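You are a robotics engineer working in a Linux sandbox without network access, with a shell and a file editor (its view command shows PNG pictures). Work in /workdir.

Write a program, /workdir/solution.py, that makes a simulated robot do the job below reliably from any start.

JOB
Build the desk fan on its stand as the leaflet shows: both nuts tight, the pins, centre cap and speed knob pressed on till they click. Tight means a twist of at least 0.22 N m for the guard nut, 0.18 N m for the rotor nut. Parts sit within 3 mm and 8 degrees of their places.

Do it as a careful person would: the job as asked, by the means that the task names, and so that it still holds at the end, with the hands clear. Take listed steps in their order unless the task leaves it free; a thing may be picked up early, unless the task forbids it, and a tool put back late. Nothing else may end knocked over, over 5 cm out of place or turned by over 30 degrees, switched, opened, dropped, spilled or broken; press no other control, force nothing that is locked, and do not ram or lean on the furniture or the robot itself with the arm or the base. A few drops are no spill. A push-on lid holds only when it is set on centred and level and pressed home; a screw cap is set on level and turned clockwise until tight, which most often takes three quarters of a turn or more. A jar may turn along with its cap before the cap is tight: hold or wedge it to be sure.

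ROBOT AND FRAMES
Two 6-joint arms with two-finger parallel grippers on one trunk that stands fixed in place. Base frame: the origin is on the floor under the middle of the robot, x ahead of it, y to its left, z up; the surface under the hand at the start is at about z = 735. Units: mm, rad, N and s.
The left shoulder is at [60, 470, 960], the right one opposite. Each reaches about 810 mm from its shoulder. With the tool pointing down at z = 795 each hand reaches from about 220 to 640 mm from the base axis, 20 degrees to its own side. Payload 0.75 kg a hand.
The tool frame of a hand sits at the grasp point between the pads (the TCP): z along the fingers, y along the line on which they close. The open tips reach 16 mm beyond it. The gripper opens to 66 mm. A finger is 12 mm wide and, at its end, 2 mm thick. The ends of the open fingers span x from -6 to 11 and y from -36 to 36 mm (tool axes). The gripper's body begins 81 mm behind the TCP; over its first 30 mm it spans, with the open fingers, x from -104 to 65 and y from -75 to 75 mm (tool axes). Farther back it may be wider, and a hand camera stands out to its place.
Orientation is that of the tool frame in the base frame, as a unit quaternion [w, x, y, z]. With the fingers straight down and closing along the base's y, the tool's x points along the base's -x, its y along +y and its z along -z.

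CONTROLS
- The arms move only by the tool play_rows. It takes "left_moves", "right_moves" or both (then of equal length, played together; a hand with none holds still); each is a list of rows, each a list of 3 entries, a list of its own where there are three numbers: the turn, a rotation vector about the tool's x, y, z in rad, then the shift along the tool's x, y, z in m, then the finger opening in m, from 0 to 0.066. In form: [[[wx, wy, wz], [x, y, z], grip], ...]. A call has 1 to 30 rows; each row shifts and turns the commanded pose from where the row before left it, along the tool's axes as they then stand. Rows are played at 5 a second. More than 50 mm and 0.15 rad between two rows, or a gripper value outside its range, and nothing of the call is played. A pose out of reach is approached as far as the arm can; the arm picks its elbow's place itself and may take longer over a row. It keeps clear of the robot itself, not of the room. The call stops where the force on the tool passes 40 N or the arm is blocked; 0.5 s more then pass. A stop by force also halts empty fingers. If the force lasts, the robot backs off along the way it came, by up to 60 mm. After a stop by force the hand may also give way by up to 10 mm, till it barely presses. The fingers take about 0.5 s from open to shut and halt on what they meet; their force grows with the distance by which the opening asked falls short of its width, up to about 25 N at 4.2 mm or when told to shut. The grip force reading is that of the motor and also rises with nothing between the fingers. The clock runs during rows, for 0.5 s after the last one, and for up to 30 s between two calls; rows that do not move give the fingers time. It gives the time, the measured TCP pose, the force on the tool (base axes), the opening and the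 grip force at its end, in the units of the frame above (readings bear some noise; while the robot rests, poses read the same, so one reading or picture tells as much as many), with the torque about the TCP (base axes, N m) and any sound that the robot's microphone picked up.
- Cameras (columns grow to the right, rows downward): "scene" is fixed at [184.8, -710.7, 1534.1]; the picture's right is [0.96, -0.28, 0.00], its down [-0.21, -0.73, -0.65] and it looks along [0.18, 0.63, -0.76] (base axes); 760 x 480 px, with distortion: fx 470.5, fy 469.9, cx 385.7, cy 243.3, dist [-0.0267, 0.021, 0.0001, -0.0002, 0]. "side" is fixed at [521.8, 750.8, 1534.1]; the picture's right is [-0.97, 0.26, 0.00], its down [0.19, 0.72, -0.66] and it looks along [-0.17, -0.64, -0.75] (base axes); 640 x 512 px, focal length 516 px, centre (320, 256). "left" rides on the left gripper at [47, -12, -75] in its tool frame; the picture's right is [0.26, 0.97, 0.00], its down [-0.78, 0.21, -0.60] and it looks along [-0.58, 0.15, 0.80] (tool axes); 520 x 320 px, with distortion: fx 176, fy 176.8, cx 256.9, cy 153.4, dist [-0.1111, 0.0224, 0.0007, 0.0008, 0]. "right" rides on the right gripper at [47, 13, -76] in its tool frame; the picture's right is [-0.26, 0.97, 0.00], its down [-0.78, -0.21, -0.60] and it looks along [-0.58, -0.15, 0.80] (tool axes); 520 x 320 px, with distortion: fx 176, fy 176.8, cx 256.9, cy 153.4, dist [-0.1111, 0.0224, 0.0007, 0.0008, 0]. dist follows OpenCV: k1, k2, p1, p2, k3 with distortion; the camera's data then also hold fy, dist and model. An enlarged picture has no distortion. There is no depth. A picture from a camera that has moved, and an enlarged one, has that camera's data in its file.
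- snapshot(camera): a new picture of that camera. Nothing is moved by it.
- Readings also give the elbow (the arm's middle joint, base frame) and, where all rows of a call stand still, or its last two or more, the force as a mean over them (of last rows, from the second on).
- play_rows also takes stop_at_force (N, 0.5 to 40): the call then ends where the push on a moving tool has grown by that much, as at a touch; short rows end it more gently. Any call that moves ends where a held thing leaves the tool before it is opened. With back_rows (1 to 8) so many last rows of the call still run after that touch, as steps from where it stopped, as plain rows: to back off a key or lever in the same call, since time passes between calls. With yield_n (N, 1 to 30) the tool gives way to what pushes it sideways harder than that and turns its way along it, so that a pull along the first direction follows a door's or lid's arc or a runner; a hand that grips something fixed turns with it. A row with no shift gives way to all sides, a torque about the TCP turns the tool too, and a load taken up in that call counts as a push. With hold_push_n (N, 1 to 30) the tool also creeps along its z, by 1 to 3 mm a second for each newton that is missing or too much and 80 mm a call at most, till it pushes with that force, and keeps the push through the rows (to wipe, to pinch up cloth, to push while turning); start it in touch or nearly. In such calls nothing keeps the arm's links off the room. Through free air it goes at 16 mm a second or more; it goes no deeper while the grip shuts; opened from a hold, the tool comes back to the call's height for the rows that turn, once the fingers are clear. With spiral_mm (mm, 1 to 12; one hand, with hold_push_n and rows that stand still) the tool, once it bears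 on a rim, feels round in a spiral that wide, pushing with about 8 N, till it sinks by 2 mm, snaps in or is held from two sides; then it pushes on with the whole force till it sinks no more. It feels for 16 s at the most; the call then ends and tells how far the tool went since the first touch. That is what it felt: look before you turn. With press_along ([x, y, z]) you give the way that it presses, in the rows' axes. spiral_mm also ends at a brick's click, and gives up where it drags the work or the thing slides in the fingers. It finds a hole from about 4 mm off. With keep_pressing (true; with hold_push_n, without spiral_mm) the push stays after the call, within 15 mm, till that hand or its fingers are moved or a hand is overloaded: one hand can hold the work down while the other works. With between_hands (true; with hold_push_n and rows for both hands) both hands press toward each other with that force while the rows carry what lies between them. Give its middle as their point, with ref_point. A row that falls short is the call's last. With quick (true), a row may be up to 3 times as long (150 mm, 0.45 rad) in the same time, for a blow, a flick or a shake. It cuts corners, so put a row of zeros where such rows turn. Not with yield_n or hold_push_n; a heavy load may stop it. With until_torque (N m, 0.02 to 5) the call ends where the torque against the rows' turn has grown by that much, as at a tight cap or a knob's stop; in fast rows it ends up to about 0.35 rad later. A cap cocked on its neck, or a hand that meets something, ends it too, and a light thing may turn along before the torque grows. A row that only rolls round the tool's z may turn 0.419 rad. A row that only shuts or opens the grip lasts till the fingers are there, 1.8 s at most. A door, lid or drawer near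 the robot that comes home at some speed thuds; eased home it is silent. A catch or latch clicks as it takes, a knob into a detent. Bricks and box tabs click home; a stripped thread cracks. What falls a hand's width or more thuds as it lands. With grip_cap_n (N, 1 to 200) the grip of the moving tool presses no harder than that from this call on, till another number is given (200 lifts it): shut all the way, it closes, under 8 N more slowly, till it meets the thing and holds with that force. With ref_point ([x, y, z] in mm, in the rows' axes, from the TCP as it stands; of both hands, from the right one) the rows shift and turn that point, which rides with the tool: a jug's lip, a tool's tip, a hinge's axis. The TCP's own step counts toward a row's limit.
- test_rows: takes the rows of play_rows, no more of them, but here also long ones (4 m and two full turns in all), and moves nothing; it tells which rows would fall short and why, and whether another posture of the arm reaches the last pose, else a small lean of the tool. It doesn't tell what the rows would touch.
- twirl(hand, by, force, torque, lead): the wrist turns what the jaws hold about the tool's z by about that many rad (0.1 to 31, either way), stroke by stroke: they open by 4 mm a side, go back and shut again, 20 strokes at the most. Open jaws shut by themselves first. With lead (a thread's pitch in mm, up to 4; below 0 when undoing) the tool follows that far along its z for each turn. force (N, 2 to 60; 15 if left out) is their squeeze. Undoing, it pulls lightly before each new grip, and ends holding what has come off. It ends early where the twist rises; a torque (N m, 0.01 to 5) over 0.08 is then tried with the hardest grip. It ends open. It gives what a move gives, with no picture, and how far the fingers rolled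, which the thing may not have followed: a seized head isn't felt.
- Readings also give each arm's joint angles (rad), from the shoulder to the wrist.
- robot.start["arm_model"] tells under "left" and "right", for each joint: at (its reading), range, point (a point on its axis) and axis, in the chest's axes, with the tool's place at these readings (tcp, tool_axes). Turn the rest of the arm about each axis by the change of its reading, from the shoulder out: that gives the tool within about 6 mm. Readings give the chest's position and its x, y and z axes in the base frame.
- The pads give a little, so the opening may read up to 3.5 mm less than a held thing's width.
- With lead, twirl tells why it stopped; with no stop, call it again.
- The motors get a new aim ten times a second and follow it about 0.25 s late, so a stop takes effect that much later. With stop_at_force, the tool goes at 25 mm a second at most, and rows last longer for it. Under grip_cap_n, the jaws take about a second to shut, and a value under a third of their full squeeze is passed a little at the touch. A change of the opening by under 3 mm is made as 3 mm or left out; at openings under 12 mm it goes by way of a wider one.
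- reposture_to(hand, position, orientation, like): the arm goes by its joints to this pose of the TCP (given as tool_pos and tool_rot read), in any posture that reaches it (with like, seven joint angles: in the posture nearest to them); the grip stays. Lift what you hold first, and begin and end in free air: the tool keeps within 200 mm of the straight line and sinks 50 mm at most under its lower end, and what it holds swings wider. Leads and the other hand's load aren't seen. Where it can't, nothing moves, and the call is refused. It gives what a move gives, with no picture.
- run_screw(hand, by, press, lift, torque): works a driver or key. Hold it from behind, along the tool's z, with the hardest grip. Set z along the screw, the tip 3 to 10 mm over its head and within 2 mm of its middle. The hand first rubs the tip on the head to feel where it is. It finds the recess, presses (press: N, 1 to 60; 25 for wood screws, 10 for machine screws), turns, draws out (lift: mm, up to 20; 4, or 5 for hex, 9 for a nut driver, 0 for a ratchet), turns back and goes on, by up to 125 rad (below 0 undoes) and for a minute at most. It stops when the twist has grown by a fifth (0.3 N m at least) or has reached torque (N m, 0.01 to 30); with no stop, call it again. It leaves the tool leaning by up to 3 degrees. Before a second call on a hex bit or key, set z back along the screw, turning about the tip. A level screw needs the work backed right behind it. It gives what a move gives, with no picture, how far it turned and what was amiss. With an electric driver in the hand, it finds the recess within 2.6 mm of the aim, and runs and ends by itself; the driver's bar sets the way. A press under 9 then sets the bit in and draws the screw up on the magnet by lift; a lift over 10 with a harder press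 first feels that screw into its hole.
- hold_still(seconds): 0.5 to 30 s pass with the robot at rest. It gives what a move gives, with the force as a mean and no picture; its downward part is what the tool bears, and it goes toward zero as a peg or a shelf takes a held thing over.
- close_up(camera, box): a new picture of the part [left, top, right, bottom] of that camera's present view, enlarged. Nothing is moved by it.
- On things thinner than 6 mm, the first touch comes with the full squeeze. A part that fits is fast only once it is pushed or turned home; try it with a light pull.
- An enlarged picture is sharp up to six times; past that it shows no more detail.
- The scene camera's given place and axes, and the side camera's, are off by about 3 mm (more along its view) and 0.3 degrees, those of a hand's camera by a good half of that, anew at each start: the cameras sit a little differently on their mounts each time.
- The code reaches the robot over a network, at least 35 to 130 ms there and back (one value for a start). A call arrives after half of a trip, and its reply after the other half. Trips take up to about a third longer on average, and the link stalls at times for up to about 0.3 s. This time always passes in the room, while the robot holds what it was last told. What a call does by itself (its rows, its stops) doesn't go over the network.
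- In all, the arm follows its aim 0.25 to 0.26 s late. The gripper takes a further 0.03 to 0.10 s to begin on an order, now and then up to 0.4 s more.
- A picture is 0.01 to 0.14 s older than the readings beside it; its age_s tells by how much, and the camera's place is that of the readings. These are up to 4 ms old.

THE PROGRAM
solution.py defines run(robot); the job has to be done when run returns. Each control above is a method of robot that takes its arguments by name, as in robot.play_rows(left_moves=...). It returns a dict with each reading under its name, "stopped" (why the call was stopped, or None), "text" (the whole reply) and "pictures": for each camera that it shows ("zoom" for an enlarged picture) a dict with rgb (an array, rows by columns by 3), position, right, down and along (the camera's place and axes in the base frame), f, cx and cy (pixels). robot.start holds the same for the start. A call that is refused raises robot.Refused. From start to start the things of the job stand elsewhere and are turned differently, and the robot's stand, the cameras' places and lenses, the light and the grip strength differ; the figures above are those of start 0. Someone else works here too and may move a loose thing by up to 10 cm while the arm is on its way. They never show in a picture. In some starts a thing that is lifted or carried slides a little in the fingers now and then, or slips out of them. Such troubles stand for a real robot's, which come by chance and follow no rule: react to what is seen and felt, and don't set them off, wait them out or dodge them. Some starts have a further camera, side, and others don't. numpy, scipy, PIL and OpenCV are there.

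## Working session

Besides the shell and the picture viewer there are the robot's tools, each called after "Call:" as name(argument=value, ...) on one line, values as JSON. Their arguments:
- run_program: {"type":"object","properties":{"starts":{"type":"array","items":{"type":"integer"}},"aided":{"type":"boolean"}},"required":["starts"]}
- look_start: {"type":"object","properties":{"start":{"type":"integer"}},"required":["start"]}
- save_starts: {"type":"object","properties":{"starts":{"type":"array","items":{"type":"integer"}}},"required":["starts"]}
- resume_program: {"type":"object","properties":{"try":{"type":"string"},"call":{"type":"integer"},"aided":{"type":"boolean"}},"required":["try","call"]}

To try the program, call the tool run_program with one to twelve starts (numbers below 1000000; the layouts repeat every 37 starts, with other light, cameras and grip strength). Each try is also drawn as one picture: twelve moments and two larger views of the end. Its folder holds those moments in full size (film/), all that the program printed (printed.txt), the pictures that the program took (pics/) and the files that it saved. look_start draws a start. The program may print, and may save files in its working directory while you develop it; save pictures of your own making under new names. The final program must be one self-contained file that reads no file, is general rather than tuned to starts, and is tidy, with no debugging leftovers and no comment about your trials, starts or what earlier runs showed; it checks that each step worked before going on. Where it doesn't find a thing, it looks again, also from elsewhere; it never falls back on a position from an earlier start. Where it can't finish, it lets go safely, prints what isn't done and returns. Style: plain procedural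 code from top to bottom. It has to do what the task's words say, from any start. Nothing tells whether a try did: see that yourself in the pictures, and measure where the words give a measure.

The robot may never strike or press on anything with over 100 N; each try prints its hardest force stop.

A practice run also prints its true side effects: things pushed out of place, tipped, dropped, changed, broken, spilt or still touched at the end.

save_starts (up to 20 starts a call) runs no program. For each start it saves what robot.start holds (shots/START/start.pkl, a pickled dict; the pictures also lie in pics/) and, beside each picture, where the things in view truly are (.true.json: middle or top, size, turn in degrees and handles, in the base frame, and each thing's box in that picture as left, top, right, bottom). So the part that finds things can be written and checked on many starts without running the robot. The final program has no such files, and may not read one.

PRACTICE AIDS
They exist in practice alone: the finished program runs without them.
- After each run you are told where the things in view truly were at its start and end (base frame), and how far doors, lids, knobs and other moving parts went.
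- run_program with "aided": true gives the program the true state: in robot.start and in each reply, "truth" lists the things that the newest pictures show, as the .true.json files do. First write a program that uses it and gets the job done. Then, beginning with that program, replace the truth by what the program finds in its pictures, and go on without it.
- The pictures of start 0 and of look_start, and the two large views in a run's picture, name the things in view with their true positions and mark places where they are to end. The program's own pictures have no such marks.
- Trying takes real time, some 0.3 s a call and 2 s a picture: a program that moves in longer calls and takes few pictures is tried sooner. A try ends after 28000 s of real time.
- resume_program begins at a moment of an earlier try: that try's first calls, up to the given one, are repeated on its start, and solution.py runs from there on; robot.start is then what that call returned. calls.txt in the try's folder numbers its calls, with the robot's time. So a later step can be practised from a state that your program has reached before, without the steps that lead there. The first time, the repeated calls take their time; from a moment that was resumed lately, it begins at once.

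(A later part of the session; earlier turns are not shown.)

```bash
cd /workdir && cat dev/src/45_belief.py dev/src/50_motion.py dev/src/55_looking.py
```

```text
# ---------------------------------------------------------------- where everything is: one Kalman filter
# Each node has a pose in its parent's frame (None is the room). A hand hangs on its arm's six unknown joint
# offsets, a hand camera and a held part on the hand, and a mounted part on the stand.

SLACK = spread(0.8, 0.2)  # what the joint offsets leave unexplained
SLACK_FADES = 0.7  # rad of joint travel


def add_node(name, parent, pose, cov, **more):
    NODES[name] = {"parent": parent, "pose": pose, "slot": slice(len(JOB.cov), len(JOB.cov) + 6), **more}
    JOB.cov = block_diag(JOB.cov, cov)


def put_node(name, parent, pose, cov):
    """Forgets what was known of the node and begins anew."""
    node = NODES[name]
    node.update(parent=parent, pose=pose)
    JOB.cov[node["slot"]], JOB.cov[:, node["slot"]] = 0, 0
    JOB.cov[node["slot"], node["slot"]] = cov


def located(name):
    """A node's pose in the room, and how the filter's state nudges it."""
    if name is None:
        return np.eye(4), np.zeros((6, len(JOB.cov)))
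    node = NODES[name]
    outer, A = located(node["parent"])
    if "hand" in node:
        q = ARMS[node["hand"]]["q"] + node["pose"]
        A[:, node["slot"]] = jacobian(node["hand"], q)
        return tool_at(node["hand"], q), A
    X = outer @ node["pose"]
    A = lever(X[:3, 3] - outer[:3, 3]) @ A
    A[:, node["slot"]] += block_diag(outer[:3, :3], outer[:3, :3])
    return X, A


def where(name):
    return located(name)[0]


def relative(name, other):
    """A node's pose in the room, and how the state nudges it against the other node."""
    (X, A), (Y, B) = located(name), located(other)
    return X, A - lever(X[:3, 3] - Y[:3, 3]) @ B


def learn(A, info, pull):
    """Takes in a measurement of the nudge A @ state, given as its information and information times value."""
    gain = JOB.cov @ A.T @ np.linalg.inv(np.eye(6) + info @ A @ JOB.cov @ A.T)
    step = gain @ pull
    JOB.cov = JOB.cov - gain @ info @ A @ JOB.cov
    JOB.cov = (JOB.cov + JOB.cov.T) / 2
    for node in NODES.values():
        part = step[node["slot"]]
        node["pose"] = node["pose"] + part if "hand" in node else nudged(node["pose"], part)


def pin_down(name, other, pose, cov):
    """Takes in that a node stands at pose in the other's frame, within cov in that frame's axes."""
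    (X, A), Y = relative(name, other), where(other)
    info = np.linalg.inv(turned(cov, Y[:3, :3]))
    learn(A, info, info @ gap(X, Y @ pose))


def hang(name, parent):
    """From now on the node rides with this parent."""
    (X, A), Y, slot = relative(name, parent), where(parent), NODES[name]["slot"]
    F = np.eye(len(JOB.cov))
    F[slot] = block_diag(Y[:3, :3].T, Y[:3, :3].T) @ A
    JOB.cov = F @ JOB.cov @ F.T
    NODES[name].update(parent=parent, pose=inv(Y) @ X)


def loosen(name, cov):
    """The node may have moved by cov, in its parent's axes."""
    JOB.cov[NODES[name]["slot"], NODES[name]["slot"]] += cov


def take_readings(reply):
    JOB.clicks += any(line.startswith("heard") and "snap" in line for line in reply["text"].split("\n"))
    for hand, arm in ARMS.items():
        q, rough = joints_for(hand, read_pose(reply, hand)), read_joints(reply, hand)
        q = q if abs(q - rough).max() < 0.05 else rough
        keep, node = np.exp(-norm((q - arm["q"]) * [1, 1, 1, 1, 1, 0.5]) / SLACK_FADES), NODES[hand]
        node["pose"] = nudged(np.eye(4), keep * gap(np.eye(4), node["pose"]))
        JOB.cov[node["slot"]] *= keep
        JOB.cov[:, node["slot"]] *= keep
        loosen(hand, (1 - keep ** 2) * SLACK)
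        arm.update(q=q, width=reply[hand + "_grip_width"], force=np.array(reply[hand + "_force"]),
                   twist=read_pose(reply, hand)[:3, 2] @ reply[hand + "_torque"])


def begin(robot):
    JOB.robot = robot
    for hand in HANDS:
        T = read_pose(robot.start, hand)
        q = joints_for(hand, T)
        ARMS[hand] = {"q": q, "aim": q + SAG, "side": np.zeros(6), "play": PLAY.copy(), "opening": 66.0}
        at_tips = jacobian(hand, joints_for(hand, pointing((400, 150 * SIDE[hand], JOB.table + 100))))[:3] / 6
        offsets = np.linalg.inv(np.diag((np.array([2, 2, 2.5, 3, 3, 3]) * DEG) ** -2) + at_tips.T @ at_tips)
        add_node(hand + " arm", None, np.zeros(6), offsets, hand=hand)
        add_node(hand, hand + " arm", np.eye(4), SLACK)
    for name, picture in robot.start["pictures"].items():
        CAMERAS[name] = view_of(picture)
        if name in HANDS:
            mount = inv(read_pose(robot.start, name)) @ CAMERAS[name]["pose"]
            add_node(name + " camera", name, mount, spread(1.8, 0.2))
        else:
            add_node(name + " camera", None, CAMERAS[name]["pose"], spread(4, 0.3))
    take_readings(robot.start)


# ---------------------------------------------------------------- moving an arm

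# the joints that a small correction may move together
JOINT_SETS = ([0, 1, 2, 3, 4, 5], [0, 2, 3, 4, 5], [0, 1, 3, 4, 5], [0, 3, 4, 5], [0, 2, 5], [2, 4], [0, 5])


def joints_to(hand, T):
    """What the joints will read when the tool truly stands at T; NaN where it cannot."""
    q = joints_for(hand, T @ inv(NODES[hand]["pose"])) - NODES[hand + " arm"]["pose"]
    return np.where(((q > LOWEST + 0.03) & (q < HIGHEST - 0.03)).all(-1, keepdims=True), q, np.nan)


def true_tool(hand, q):
    return tool_at(hand, q + NODES[hand + " arm"]["pose"]) @ NODES[hand]["pose"]


def between(A, B, step=10.0):
    """Poses on the straight way from A to B, without A."""
    way = gap(A, B)
    n = int(np.ceil(max(norm(way[:3]) / step, norm(way[3:]) * 250 / step, 1e-6)))
    return [nudged(A, way * k / n) for k in range(1, n + 1)]


def send(hand, aims, opening=None, **options):
    """Plays joint aims, split into rows that are short enough."""
    arm, rows = ARMS[hand], []
    arm["opening"] = arm["opening"] if opening is None else opening
    for aim in aims:
        for n in itertools.count(1):
            poses = [tool_at(hand, arm["aim"] + (aim - arm["aim"]) * k / n) for k in range(n + 1)]
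            piece = [row_between(A, B, arm["opening"]) for A, B in zip(poses, poses[1:])]
            if all(norm(turn) < 0.145 and norm(shift) < 0.045 for turn, shift, _ in piece):
                break
        rows, arm["aim"] = rows + piece, aim
    for k in range(0, len(rows), 30):
        reply = JOB.robot.play_rows(**{hand + "_moves": rows[k:k + 30]}, **options)
        take_readings(reply)
        if reply["stopped"]:
            arm["aim"] = arm["q"]
            break
    return reply


def rebase(hand):
    """In free air the aim lies within the joints' play; whatever seems to lie beyond is drift."""
    arm = ARMS[hand]
    arm["side"] = np.clip((arm["aim"] - arm["q"] - SAG) / arm["play"], -1, 1)
    arm["aim"] = arm["q"] + SAG + arm["side"] * arm["play"]


def lead(hand, path, opening=None, rest=0):
    """Leads the joints along a path of readings, with aims that are ahead of it by their play."""
    arm, aims = ARMS[hand], []
    for last, q in zip([arm["q"]] + path, path):
        arm["side"] = arm["side"] + np.clip(abs(q - last) / 0.002, 0, 1) * (np.sign(q - last) - arm["side"])
        aims.append(q + SAG + arm["side"] * arm["play"])
    return send(hand, aims + aims[-1:] * rest, opening)


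def follow(hand, path, opening=None, rest=0):
    """Moves through free air, and learns the joints' play from short moves that reverse them."""
    arm = ARMS[hand]
    start, side = arm["q"], arm["side"]
    reply = lead(hand, path, opening, rest)
    if norm(path[-1] - start) < 0.2:
        arm["play"] = np.clip(arm["play"] + 0.06 * (path[-1] - arm["q"]) * (arm["side"] - side), PLAY / 2, PLAY * 2)
    rebase(hand)
    if reply["stopped"]:
        raise Trouble(f"the {hand} arm was stopped: {reply['stopped']}")
    if "out of reach" in reply["text"] and norm(gap(tool_at(hand, arm["q"]), tool_at(hand, path[-1]))[:3]) > 5:
        raise Trouble(f"the {hand} arm fell short")


def path_through(hand, poses):
    path = joints_to(hand, np.array(poses))
    if np.isnan(path).any():
        raise Trouble(f"out of the {hand} arm's reach")
    return list(path)


def slide_to(hand, T, step=15.0, opening=None, rest=0):
    return follow(hand, path_through(hand, between(where(hand), T, step)), opening, rest)


def push_to(hand, T, step=3.0):
    """Like slide_to, but the tool may be held back on its way."""
    lead(hand, path_through(hand, between(where(hand), T, step)), rest=1)


def bear(hand, force, point=TIP):
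    """Makes the soft joints press this point of the tool straight down with so many N, and with nothing else."""
    arm = ARMS[hand]
    twist = -force * jacobian(hand, arm["q"], apply(tool_at(hand, arm["q"]), point))[2] / 1000 / STIFFNESS
    arm["side"] = np.clip(2 * twist / PLAY, -1, 1)
    aim = arm["q"] + SAG + arm["side"] * arm["play"] + twist
    rows = 1 + int(norm(gap(tool_at(hand, arm["aim"]), tool_at(hand, aim))[:3]) / 6)
    send(hand, [*np.linspace(arm["aim"], aim, rows + 1)[1:], aim])


def settle(hand, T, within=(0.7, 1.5, 0.8), point=(0, 0, 0)):
    """Corrects the tool until its point is at T within so many mm sideways, mm in height and degrees. Gives up where
    the tool does not follow."""
    arm, misses = ARMS[hand], [np.inf, np.inf]
    weights = 1 / np.array([within[0]] * 2 + [within[1]] + [within[2] * DEG] * 3)
    for _ in range(6):
        miss = gap(where(hand) @ frame(point), T @ frame(point))
        if norm(miss[:3]) > 20:
            raise Trouble(f"the {hand} hand is far from where it should be")
        if norm(miss[:2]) < within[0] and abs(miss[2]) < within[1] and norm(miss[3:]) < within[2] * DEG:
            return True
        misses.append(norm(miss * weights))
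        if miss[2] < -within[1] and misses[-1] > 0.85 * misses[-3]:
            break
        J = jacobian(hand, arm["q"], apply(tool_at(hand, arm["q"]), point)) * weights[:, None]
        steps, costs = np.zeros((len(JOINT_SETS), 6)), []
        for step, free in zip(steps, JOINT_SETS):
            step[free] = np.linalg.solve(J[:, free].T @ J[:, free] + np.eye(len(free)) / 0.03 ** 2,
                                         J[:, free].T @ (miss * weights))
            doubt = (0.2 * PLAY * abs(np.sign(step) - arm["side"]) + 0.0004) * (step != 0)
            costs.append(norm(miss * weights - J @ step) ** 2 + norm(J * doubt) ** 2)
        follow(hand, [arm["q"] + 0.8 * steps[np.argmin(costs)]])
    return False


def set_fingers(hand, opening, wait=2, **options):
    return send(hand, [ARMS[hand]["aim"]] * wait, opening, **options)


# ---------------------------------------------------------------- looking

def shape_of(name):
    return SHAPES[NODES[name]["kind"]]


def parts():
    return [name for name, node in NODES.items() if "kind" in node]


def mounted():
    return [name for name in parts() if NODES[name]["parent"] not in (None, *HANDS)]


def corners_of(name):
    return apply(where(name), shape_of(name)["edges"][:, :3])


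def whole_view(camera):
    return dict(CAMERAS[camera], pose=where(camera + " camera"))


def zoom(camera, points, margin=0.0):
    """An enlarged picture of the points and margin mm around them, or None if they are out of view."""
    view = whole_view(camera)
    depth = apply(inv(view["pose"]), points)[:, 2]
    uv = project(view, points)[depth > 20]
    if not in_view(view, uv).any():
        return None
    pad = view["f"] * margin / depth[depth > 20].min()
    low, high = np.clip(uv.min(0) - pad, 0, view["size"]), np.clip(uv.max(0) + pad, 0, view["size"])
    half = view["size"] * np.clip(((high - low) / view["size"]).max(), 1 / 6, 1) / 2
    middle = np.clip((low + high) / 2, half, view["size"] - half)
    box = [int(round(v)) for v in (*(middle - half), *(middle + half))]
    picture = JOB.robot.close_up(camera=camera, box=box)["pictures"]["zoom"]
    return dict(view_of(picture, view["pose"]), camera=camera)


def arm_shape(hand):
    """The arm's links and the gripper's body, as far as they hide things from another camera."""
    shape, body = new_shape(), new_shape()
    T, points, _ = linkage(hand, ARMS[hand]["q"] + NODES[hand + " arm"]["pose"])
    for a, b, r in ((points[0] - (0, 0, 150), points[0], 70), (points[0], points[2], 55), (points[2], points[3], 40),
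                    (apply(T, (0, 0, -235)), apply(T, (0, 0, -110)), 42)):
        add_tube(shape, a, b, r)
    for x0, x1, y in ((-30, 30, 76), (-106, 65, 25)):
        add_block(body, rectangle(x0, x1, -y, y, -81), (0, 0, -60))
    return joined((shape, np.eye(4)), (body, T))


def robot_parts(camera):
    """The pairs of shape and pose with which the robot may hide things from the camera."""
    return ([(finger_shape(ARMS[hand]["width"]), where(hand)) for hand in HANDS]
            + [(arm_shape(hand), np.eye(4)) for hand in HANDS if hand != camera])


def screen_for(name, view):
    """All else that may hide the part in this view."""
    eye, target = view["pose"][:3, 3], where(name)[:3, 3]
    placed = robot_parts(view["camera"])
    for other in parts():
        X = where(other)
        share = np.clip((X[:3, 3] - target) @ (eye - target) / norm(eye - target) ** 2, 0, 1)
        sizes = sum(norm(shape_of(n)["edges"][:, :3], axis=1).max() for n in (name, other))
        if other != name and norm(target + share * (eye - target) - X[:3, 3]) < sizes:
            placed.append((shape_of(other), X))
    return joined(*placed)


def measure(name, view, drifts=(), least=0.62, shape=None):
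    """Fits the part in the view and, if it is clearly there, takes that in. Where it fits badly, the part may
    have moved by one of the drifts. Gives the fit, or None."""
    if view is None:
        return None
    view["pose"] = where(view["camera"] + " camera")
    X, A = relative(name, view["camera"] + " camera")
    distance = norm(X[:3, 3] - view["pose"][:3, 3])
    sight = unit(X[:3, 3] - view["pose"][:3, 3])
    size = np.ptp((shape or shape_of(name))["edges"][:, :3], axis=0).max()
    noise = spread(0.12, max(0.15, 20 / size))
    noise[:3, :3] += np.outer(sight, sight) * (max(0.003, 0.25 / size) * distance) ** 2
    if NODES[name].get("kind") in ROUND:
        noise[3:, 3:] += np.outer(X[:3, 2], X[:3, 2]) * 0.1 ** 2
    screen, best = None if shape else screen_for(name, view), {"match": -1}
    for drift in (np.zeros((6, 6)), *drifts):
        cov = A @ JOB.cov @ A.T + turned(drift, where(NODES[name]["parent"])[:3, :3])
        found = fit(shape or shape_of(name), X, 1.5 * cov + noise, [view], screen)
        if best["match"] < 0 or found["match"] > best["match"] + 0.05 or best["surprise"] > 30:
            best = dict(found, drift=drift)
        if best["count"] <= 25 or best["match"] > 0.8 and best["surprise"] < 30:
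            break
    good = best["match"] > least and best["count"] > 25 and best["surprise"] < 40
    seen(name, view, shape or shape_of(name), best, screen, good, X)  # dev
    if good:
        loosen(name, best["drift"])
        damp = np.linalg.inv(np.eye(6) + best["info"] @ noise)
        learn(relative(name, view["camera"] + " camera")[1], damp @ best["info"], damp @ best["pull"])
    return best if good else None


def look(camera, name, *drifts, least=0.62):
    X, A = relative(name, camera + " camera")
    doubt = np.sqrt(np.trace((A @ JOB.cov @ A.T + sum(drifts[:1]))[:3, :3]))
    return measure(name, zoom(camera, corners_of(name), 3 + 2 * doubt), drifts, least)


def on_top(mm, deg):
    """How a thing may drift that stays on what it rests on."""
    return spread((mm, mm, 0), (0, 0, deg))


def fixed_cameras():
    return [camera for camera in CAMERAS if camera not in HANDS]


def find_own_fingers(hand):
    """Where the hand's camera sits, from the outline of the open fingers."""
    shape = dict(finger_shape(ARMS[hand]["width"]), blocks=[])
    return measure(hand, zoom(hand, apply(where(hand), shape["edges"][:, :3]), 3), (), 0.6, shape)
```

```bash
cd /workdir && cat dev/src/60_planning.py dev/src/65_finding.py
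```

```text
# ---------------------------------------------------------------- planning grips and ways

# kind: the width between the fingers, the height of the fingertips on the part, and the gap at each open finger
GRIPS = {"stand": (32, 101, 8), "knob": (26, 6, 7), "rear guard": (4, 34, 8), "guard nut": (50, 6, 7),
         "spacer": (20, 4, 7), "hub": (52, 8, 7), "blade": (11, 18, 6), "cover": (52, 7, 7),
         "rotor nut": (28, 6, 7), "front guard": (44, 53, 8), "pin": (13, 4.2, 6), "cap": (38, 3.5, 7)}
TILTS = (0, 15, 28, 38, 47)
# on a lying pin: the fingers' turn from square across it, their roll about it, their place along it, and the width
LYING_GRIPS = ((0, 0, 7, 13), (0, -11, 7, 13), (0, 11, 7, 13), (90, 0, -1, 25), (-22, 0, 6, 16), (22, 0, 6, 16),
               (-70, 0, -1, 25), (70, 0, -1, 25))
LYING_TILTS = (-36, -28, -18, -9, 0, 9, 18, 28, 36, 45)
RELAY = 1.5  # what it costs to put a part down on its way and take it anew


def tips_at(p, yaw, tilt):
    """The tool's pose with the lower corner of its fingertips at the height of p."""
    return pointing(np.add(p, (0, 0, 4 * abs(np.sin(tilt)))), yaw, tilt) @ frame(-TIP)


def raised(T, mm):
    return frame((0, 0, mm)) @ T


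def robot_body(hand):
    """The robot's platform, the arm's own foot, and the place where the other arm is parked."""
    shape, (x, y, z) = new_shape(), SHOULDER[hand]
    add_block(shape, rectangle(-100, 182, -600, 600, z - 228), (0, 0, 100))
    add_disc(shape, z - 128, z - 50, 110, x=x, y=y)
    add_disc(shape, z - 50, z + 50, 62, x=x, y=y)
    add_block(shape, rectangle(-50, 150, -y * 0.25, -y, JOB.table + 240), (0, 0, 330))
    return shape


def hand_balls(opening):
    """Balls (place and radius) that fill the hand."""
    balls = [(x, side * (opening / 2 + y), z, r) for side in (-1, 1)
             for z, x0, x1, y, r in ((15, 0, 7.5, 1, 1), (9, -1.5, 8, 2.3, 2), (1, -3, 8.5, 4.3, 3),
                                     (-9, -5, 9, 6.8, 4.7), (-22, -7, 10, 10, 7), (-42, -17, 16, 14, 10),
                                     (-65, -17, 16, 14, 10))
             for x in (x0, (x0 + x1) / 2, x1)]
    balls += [(x, y, -97, 17) for x in (-16, 16) for y in (-60, -30, 0, 30, 60)]
    balls += [(50, y, -84, 16) for y in (-12, 12)] + [(x, y, -103, 22) for x in (-84, -50) for y in (-8, 8)]
    balls += [(-88, 0, -135, 28), (-45, 0, -135, 28), (0, 0, -135, 42), (0, 0, -185, 38)]
    return np.array(balls, float)


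def distances(shape, points):
    """How far each point lies from the shape's solids."""
    t, out = shape["tubes"], np.full(len(points), 1e3)
    if len(t):
        axis, length = unit(t[:, 3:6] - t[:, :3]), norm(t[:, 3:6] - t[:, :3], axis=1)
        along = points @ axis.T - (t[:, :3] * axis).sum(1)
        square = (points ** 2).sum(1)[:, None] - 2 * points @ t[:, :3].T + (t[:, :3] ** 2).sum(1) - along ** 2
        radius = np.sqrt(np.maximum(square, 0))
        across = np.maximum(radius - t[:, 6:8].max(1), np.where(t[:, 8] > 0, t[:, 8] - radius, -1e3))
        beyond = np.maximum(-along, along - length)
        outside = np.hypot(np.maximum(across, 0), np.maximum(beyond, 0))
        out = (outside + np.minimum(np.maximum(across, beyond), 0)).min(1)
    for planes in shape["blocks"]:
        out = np.minimum(out, (points @ planes[:, :3].T - planes[:, 3]).max(1))
    return out


def standing(*left_out):
    """The pairs of shape and pose of all things in the room."""
    return [(shape_of(name), where(name)) for name in parts() if name not in left_out] + JOB.walls


def obstacles(hand, things):
    """What the hand must keep clear of: each thing's shape, the inverse of its pose, and its size."""
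    return [(shape, inv(X), norm(shape["edges"][:, :3], axis=1).max())
            for shape, X in things + [(robot_body(hand), np.eye(4))]]


def room_around(balls, things, enough=30.0):
    """Each ball's distance to the nearest thing, as far as it is less than enough."""
    room = np.full(len(balls), enough)
    for shape, back, size in things:
        points = apply(back, balls[:, :3])
        near = norm(points, axis=1) < size + balls[:, 3] + enough
        if near.any():
            room[near] = np.minimum(room[near], distances(shape, points[near]) - balls[near, 3])
    return room


def forearm_balls(hand, q):
    _, points, _ = linkage(hand, q)
    return np.c_[np.linspace(points[3], points[2], 6), np.full(6, 40.0)]


def arm_cost(hand, T, rise):
    """How awkward it is for the arm to come down by rise mm to each tool pose; infinite where it cannot."""
    low, high = joints_to(hand, T), joints_to(hand, raised(T, rise))
    elbow = np.minimum(low[..., 2], high[..., 2])
    roll = np.maximum(abs(low), abs(high))[..., [3, 5]].max(-1)
    cost = (12 * np.maximum(0.95 - elbow, 0) ** 2 + 4 * np.maximum(0.6 - low[..., 4], 0) + 8 * np.maximum(roll - 2.5, 0)
            + 0.1 * abs(low[..., 5]) + 2 * np.arccos(np.clip(-T[..., 2, 2], -1, 1)) ** 2)
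    return np.where(np.isnan(cost), np.inf, cost)


def crowding(hand, T, opening, things, rise):
    """How tight it is for the hand to come down by rise mm to T with its fingers so far open."""
    balls = hand_balls(opening)
    wanted = np.clip(2 + 0.12 * (15 - balls[:, 2]), 2, 14)
    balls[:, :3] = apply(T, balls[:, :3])
    swept = [balls + (0, 0, z, 0) for z in np.linspace(0, rise, 4)]
    room = room_around(np.concatenate(swept + [forearm_balls(hand, joints_to(hand, T))]), things)
    beside = room[:4 * len(balls)].reshape(4, -1).min(0)
    beside = np.minimum(beside, balls[:, 2] - balls[:, 3] - JOB.table + 2 * (balls[:, 3] < 2.5))
    share = np.r_[beside / wanted, room[4 * len(balls):] / 15]
    least = np.r_[np.where(wanted < 7, 0.2, 0.5), np.full(6, 0.5)]
    return np.inf if (share < least).any() else 3 * max(1.6 - share.min(), 0) ** 2


def grips_on(kind, X):
    """The tool poses, in the part's frame, that hold it as it stands or lies at X, and the widths that they meet."""
    width, height, _ = GRIPS[kind]
    tilts, turns = np.array(TILTS) * DEG, np.arange(24) * PI / 12
    if lean_of(X) > 45 * DEG:
        heading, grips = np.arctan2(-X[1, 2], -X[0, 2]), []
        for (turn, roll, along, width), flip, tilt in itertools.product(LYING_GRIPS, (0, PI), LYING_TILTS):
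            T = tips_at((*apply(X, (0, 0, along))[:2], JOB.table + 2.3), heading + turn * DEG + flip, tilt * DEG)
            grips.append((upright(yaw=roll * DEG) @ inv(X) @ T, width))
    elif kind == "blade":
        grips = [(tips_at((0, 0, height), k * PI / 2, tilt), (width, 6.4)[k % 2]) for k in range(4) for tilt in tilts]
    elif kind == "rear guard":
        grips = [(upright(yaw=turn) @ tips_at((89, 0, height), side * PI / 2, tilt), width)
                 for turn in turns[np.isin(np.arange(24) % 6, (0, 1, 5))] for side in (-1, 1) for tilt in tilts]
    else:
        centred = frame((2.5 * (kind in TIGHT), 0, 0))  # a nut's axis has to be that of the wrist
        grips = [(tips_at((0, 0, height), turn, tilt) @ centred, width) for turn in turns for tilt in tilts]
    return np.array([T for T, _ in grips]), np.array([w for _, w in grips], float)


def holding_costs(poses, grips, openings, things, rise, head_start=0.0, span=np.inf):
    """The cost of each hand, pose of the part and grip. Only those are worked out that, with their head start,
    come within span of the best; the others count as infinite."""
    tools, known, things = poses[:, None] @ grips, {}, [obstacles(hand, things) for hand in HANDS]
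    cost = np.array([arm_cost(hand, tools, rise) for hand in HANDS])
    for hand, T in JOB.tried:
        cost[HANDS.index(hand)] += 1.5 * (norm((tools - T)[..., :3, :] * [300, 300, 300, 1], axis=(-2, -1)) < 90)
    total, best, out = cost + head_start, np.inf, np.full(cost.shape, np.inf)
    for h, p, g in zip(*np.unravel_index(np.argsort(total, None), total.shape)):
        if total[h, p, g] >= best + span:
            break
        key = (h, openings[g], *np.round(tools[p, g, :3].ravel(), 1))
        if key not in known:
            known[key] = crowding(HANDS[h], tools[p, g], openings[g], things[h], rise)
        out[h, p, g] = cost[h, p, g] + known[key]
        best = min(best, total[h, p, g] + known[key])
    return out


def taking_costs(name, things):
    """The grips on the part, their widths, the openings for them, and the cost of each hand and grip."""
    kind, X = NODES[name]["kind"], where(name)
    grips, widths = grips_on(kind, X)
    openings = np.minimum(widths + 2 * GRIPS[kind][2], 66)
    return grips, widths, openings, holding_costs(X[None], grips, openings, things + [(shape_of(name), X)], 35)


def footprint(shape, X):
    """The outline of a thing on the table's map."""
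    return cv2.convexHull(np.int32(apply(X, shape["edges"][:, :3])[:, 1::-1] - CORNER[::-1]))


def free_spots(name):
    """Poses in which the part could rest on the table the way it last did, and what each adds to the cost."""
    X, free = NODES[name]["rest"], JOB.ground.copy()
    for shape, Y in standing(name) + JOB.planned:
        cv2.fillConvexPoly(free, footprint(shape, Y), 0)
    (v, u), radius = cv2.minEnclosingCircle(footprint(shape_of(name), X))
    middle = np.r_[CORNER + (u, v), 0]
    room = cv2.distanceTransform(free, cv2.DIST_L2, 3)[::25, ::25] - radius
    places, room = np.c_[GRID[::25, ::25][room > 14], np.zeros((room > 14).sum())], room[room > 14]
    turns = np.array([upright(yaw=k * PI / 6) @ moved(X, -middle) for k in range(12)])
    detour = 0.001 * norm((places - where(name)[:3, 3])[:, :2], axis=1) + 0.02 * np.maximum(40 - room, 0)
    return (frame(places)[:, None] @ turns).reshape(-1, 4, 4), np.repeat(detour, len(turns))


def plan(name, goals, rise, straight=False, aside=False, relay=RELAY):
    """The easiest way to take the part to one of the goals, or to a spot on the table if it is easier to go on
    from there (with aside, in any case). With straight, only a grip along its axis will do at the goal."""
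    others = standing(name)
    grips, widths, openings, taking = taking_costs(name, others)
    askew = np.arcsin(np.minimum(abs(grips[:, 2, 1]), 1))
    taking += askew + 5 * np.sin(2 * askew)
    barred = np.where((askew > 0.1) | straight & (grips[:, 2, 2] > -0.999), np.inf, 0)
    putting = holding_costs(goals, grips, widths + 8, [] if aside else others, rise, barred, 6) + barred

    def best_of(total, poses, final):
        h, p, g = np.unravel_index(total.argmin(), total.shape)
        return {"cost": total.min(), "hand": HANDS[h], "grip": grips[g], "width": widths[g], "opening": openings[g],
                "goal": poses[p], "index": p, "final": final}

    best, onward = best_of(taking + putting + (np.inf if aside else 0), goals, True), putting.min(1, keepdims=True)
    if best["cost"] <= taking.min() + onward.min() + relay:
        return best
    spots, detour = free_spots(name)
    reach = np.array([arm_cost(hand, spots[:, None] @ grips, 35) for hand in HANDS])
    for onward in (onward, onward.min(0, keepdims=True)):  # failing all else, the other hand goes on from there
        least = (taking + reach).min((0, 2)) + (reach + onward).min((0, 2)) + detour + relay
        for k in np.argsort(least)[:400]:
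            if least[k] + 0.3 >= best["cost"]:
                break
            spot = spots[k:k + 1]
            second = (holding_costs(spot, grips, openings, others + JOB.planned, 35, onward, 0) + onward).min()
            first = holding_costs(spot, grips, openings, others, 35, taking + second, 0) + taking
            best = min(best, best_of(first + second + detour[k] + relay, spot, False), key=lambda way: way["cost"])
        if best["cost"] < np.inf:
            break
    return best


def held_by(hand):
    return next((name for name in parts() if NODES[name]["parent"] == hand), None)


def way_is_clear(hand, path, opening, things, margin):
    balls, load = hand_balls(opening), held_by(hand)
    if load:
        points = apply(NODES[load]["pose"], skin_of(shape_of(load)))
        balls = np.r_[balls, np.c_[points, np.zeros(len(points))]]
    for a, b in zip(path, path[1:]):
        swept = []
        for q in np.linspace(a, b, 2 + int(norm(b - a) / 0.04)):
            swept += [np.c_[apply(true_tool(hand, q), balls[:, :3]), balls[:, 3]], forearm_balls(hand, q)]
        swept = np.concatenate(swept)
        if min(room_around(swept, things).min(), (swept[:, 2] - swept[:, 3]).min() - JOB.table) < margin:
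            return False
    return True


def skin_of(shape):
    """Some points spread over the shape."""
    edges = shape["edges"]
    total = np.cumsum(norm(edges[:, :3] - edges[:, 3:6], axis=1) + 1e-6)
    marks = np.linspace(0, total[-1], 120, endpoint=False)
    index = np.searchsorted(total, marks)
    share = ((total[index] - marks) / np.diff(total, prepend=0)[index])[:, None]
    return edges[index, :3] * share + edges[index, 3:6] * (1 - share)


def column(hand, T, rise):
    """Joint readings from T up by rise. Where the arm gets too short, the tool leans toward it or the column ends."""
    path, toward = [], unit(np.cross((0, 0, 1), SHOULDER[hand] - T[:3, 3]))
    for z in np.linspace(0, rise, 1 + int(np.ceil(rise / 25))):
        q = joints_to(hand, np.array([nudged(T, np.r_[0, 0, z, lean * DEG * toward]) for lean in range(1 + int(z / 4))]))
        if np.isnan(q).all():
            break
        path.append(q[np.nanargmax(np.minimum(q[:, 2], 0.65))])
    return path


def travel(hand, T, opening=None):
    """Goes up, across and down to T, as low as is clear."""
    start, things = where(hand), obstacles(hand, standing(held_by(hand)))
    widest = max(ARMS[hand]["opening"], opening or 0)
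    if norm(gap(start, T) * [1, 1, 0, 60, 60, 60]) < 14:
        return slide_to(hand, T, 12, opening, rest=1)
    home = joints_to(hand, pointing((350, 290 * SIDE[hand], JOB.table + 330), -0.55 * SIDE[hand], 20 * DEG))
    for margin, via in itertools.product((14, 5), ([], [home])):
        for level in np.arange(min(start[2, 3], T[2, 3]), JOB.table + 380, 20):
            rising = [ARMS[hand]["q"]] + column(hand, start, max(level - start[2, 3], 0))[1:]
            sinking = column(hand, T, max(level - T[2, 3], 0))[::-1]
            if sinking and way_is_clear(hand, rising[-1:] + via + sinking[:1], widest, things, margin):
                return follow(hand, rising[1:] + via + sinking, opening, rest=1)
    raise Trouble(f"no clear way for the {hand} arm")


def park(hand):
    """Folds the arm over the robot's own stand, out of the cameras' way."""
    T = pointing((60, 240 * SIDE[hand], JOB.table + 260), -PI / 2 * SIDE[hand])
    if norm(gap(where(hand), T)[:3]) > 40:
        travel(hand, T)


def other_hand(hand):
    return HANDS[1 - HANDS.index(hand)]


# ---------------------------------------------------------------- surveying the table

ON_TABLE = spread((1e3, 1e3, 0.1), (0.05, 0.05, 1e3))
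PATROL = ((400, -0.95), (380, -0.45), (260, -0.2), (470, -0.7), (470, -0.2), (330, 0.15), (300, -1.1))


def names_of(kind):
    count = LOOKS[kind][0]
    return [kind] if count == 1 else [f"{kind} {k + 1}" for k in range(count)]


def rest_on_table(name):
    """Takes in that the part rests on the table."""
    X, rest = where(name), resting(NODES[name]["kind"])
    axis = unit(X[:3, 2] * [1, 1, 0]) if lean_of(rest) > 1 else np.array([0, 0, 1.0])
    pose = frame((*X[:2, 3], rest[2, 3]), rot(np.cross(X[:3, 2], axis)) @ X[:3, :3])
    pin_down(name, None, pose, spread((1e3, 1e3, 0.2), (2, 2, 1e3)) if lean_of(rest) > 1 else ON_TABLE)
    NODES[name]["rest"] = where(name)


def spotted(name, kind, X, camera):
    """Takes in that the camera has shown the part at X."""
    eye = where(camera + " camera")
    sight = unit(apply(inv(eye), X[:3, 3]))
    cov = spread(1.5, 5)
    cov[:3, :3] += np.outer(sight, sight) * 20 ** 2
    if name not in NODES:
        add_node(name, None, X, cov, kind=kind)
    put_node(name, camera + " camera", inv(eye) @ X, cov)
    hang(name, None)
    rest_on_table(name)


def search_near(camera, name, reach, least):
    """Searches round about for a thing on the table, with all that is on it. Gives whether it was found."""
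    X, (_, mark, *_, yaws), shape = where(name), LOOKS[NODES[name]["kind"]], shape_of(name)
    view = zoom(camera, corners_of(name), 3 * reach)
    if view is None:
        return False
    if name == "stand":
        shape = joined(*[(shape_of(other), inv(X) @ where(other)) for other in [name] + mounted()])
    middle, screen = frame(apply(X, mark)), joined(*robot_parts(camera))
    cov = spread((reach, reach, 1.5), (0.5, 0.5, np.ptp(yaws[:2]) / 2.5 + 0.1))
    best = max((fit(shape, middle @ upright(yaw=yaw * DEG) @ inv(middle) @ X, cov, [view], screen) for yaw in yaws),
               key=lambda found: found["match"] * min(found["count"], 100))
    say("SEARCH", name, camera, best["match"], best["count"], gap(X, best["pose"]))  # dev
    if best["match"] > least and best["count"] > 40:
        spotted(name, NODES[name]["kind"], best["pose"], camera)
        return True
    return False


def top_views():
    """Views of the table, first from the fixed cameras and then from the hands; the arms keep out of them."""
    for hand in HANDS:
        park(hand)
    for camera in fixed_cameras():
        yield scan(camera)
    for (radius, heading), hand in itertools.product(PATROL, HANDS):
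        heading *= SIDE[hand]
        park(other_hand(hand))
        travel(hand, pointing(apply(upright(*SHOULDER[hand][:2], JOB.table, heading), (radius, 0, 250)), heading), 66)
        yield scan(hand)


def find(names):
    """Searches the table for these parts, from as many places as it takes. Gives those that it did not find."""
    missing = list(names)
    for view in top_views():
        for kind in LOOKS:
            wanted = [name for name in names_of(kind) if name in missing]
            taken = [(shape_of(name), where(name)) for name in parts() if name not in missing]
            for name, X in zip(wanted, sightings(view, kind, len(wanted), taken) if wanted else ()):
                spotted(name, kind, X, view["camera"])
                missing.remove(name)
        if not missing:
            break
    return missing


def calibrate(hand):
    """Learns how the arm's readings err, by looking at the stand and the guards from several postures."""
    park(other_hand(hand))
    for name, turn, height in (("stand", 0.5, 220), ("stand", -0.5, 280), ("guard", 0.0, 160)):
        if name == "guard":
            name = min(("rear guard", "front guard"), key=lambda n: norm(where(n)[:3, 3] - SHOULDER[hand]))
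        target = where(name)[:3, 3]
        heading = np.arctan2(*(target - SHOULDER[hand])[1::-1]) + turn
        poses = [pointing(apply(upright(*target, heading), (-back, 0, height)), heading, tilt * DEG)
                 for back, tilt in ((90, 0), (140, 10), (200, 15), (270, 25), (340, 30))]
        things = obstacles(hand, standing())
        for T in poses:
            if arm_cost(hand, T, 0) < 1.5 and crowding(hand, T, 66, things, 0) < 0.1:
                travel(hand, T)
                for large in (name, *sorted({"stand", "rear guard", "front guard"} - {name})):
                    look(hand, large)
                break


def map_ground(view):
    """Notes where the table is bare or has only parts on it, and the leaflet's board behind them."""
    free, first = np.uint8(view["wood"]), JOB.edge - CORNER[0]
    for name in parts():
        outline = cv2.convexHull(np.int32(project(view, corners_of(name))))
        cv2.fillConvexPoly(free, outline, 1)
        cv2.polylines(free, [outline], True, 1, 14)
    free = cv2.medianBlur(free, 5)
    free[:first] = 0
    JOB.ground = free
    bulky = cv2.morphologyEx(np.uint8((view["rgb"][..., 0] > 0) & (free == 0)), cv2.MORPH_OPEN, np.ones((25, 25)))
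    behind = bulky[first + 300:, ::20]
    foot = np.where(behind.any(0) & (free[first:first + 300, ::20].mean(0) > 0.5), behind.argmax(0), np.nan)
    for k in np.flatnonzero(abs(np.diff(foot)) < 8):
        wall = new_shape()
        add_block(wall, rectangle(0, 20, -5, 25, 0), (70, 0, 290))
        JOB.walls.append((wall, upright(JOB.edge + 300 + foot[k:k + 2].min(), CORNER[1] + 20 * k, JOB.table)))


def survey():
    for hand in HANDS:
        find_own_fingers(hand)
    large = ["stand", "rear guard", "front guard"]
    missing = find(large)
    if missing:
        raise Trouble("could not find the " + ", ".join(missing))
    for camera, name in itertools.product(fixed_cameras(), large):
        look(camera, name)
    for hand in HANDS:
        calibrate(hand)
    missing = find([name for kind in LOOKS for name in names_of(kind) if name not in large])
    for hand in HANDS:
        park(hand)
    map_ground(scan("scene"))
    return missing
```

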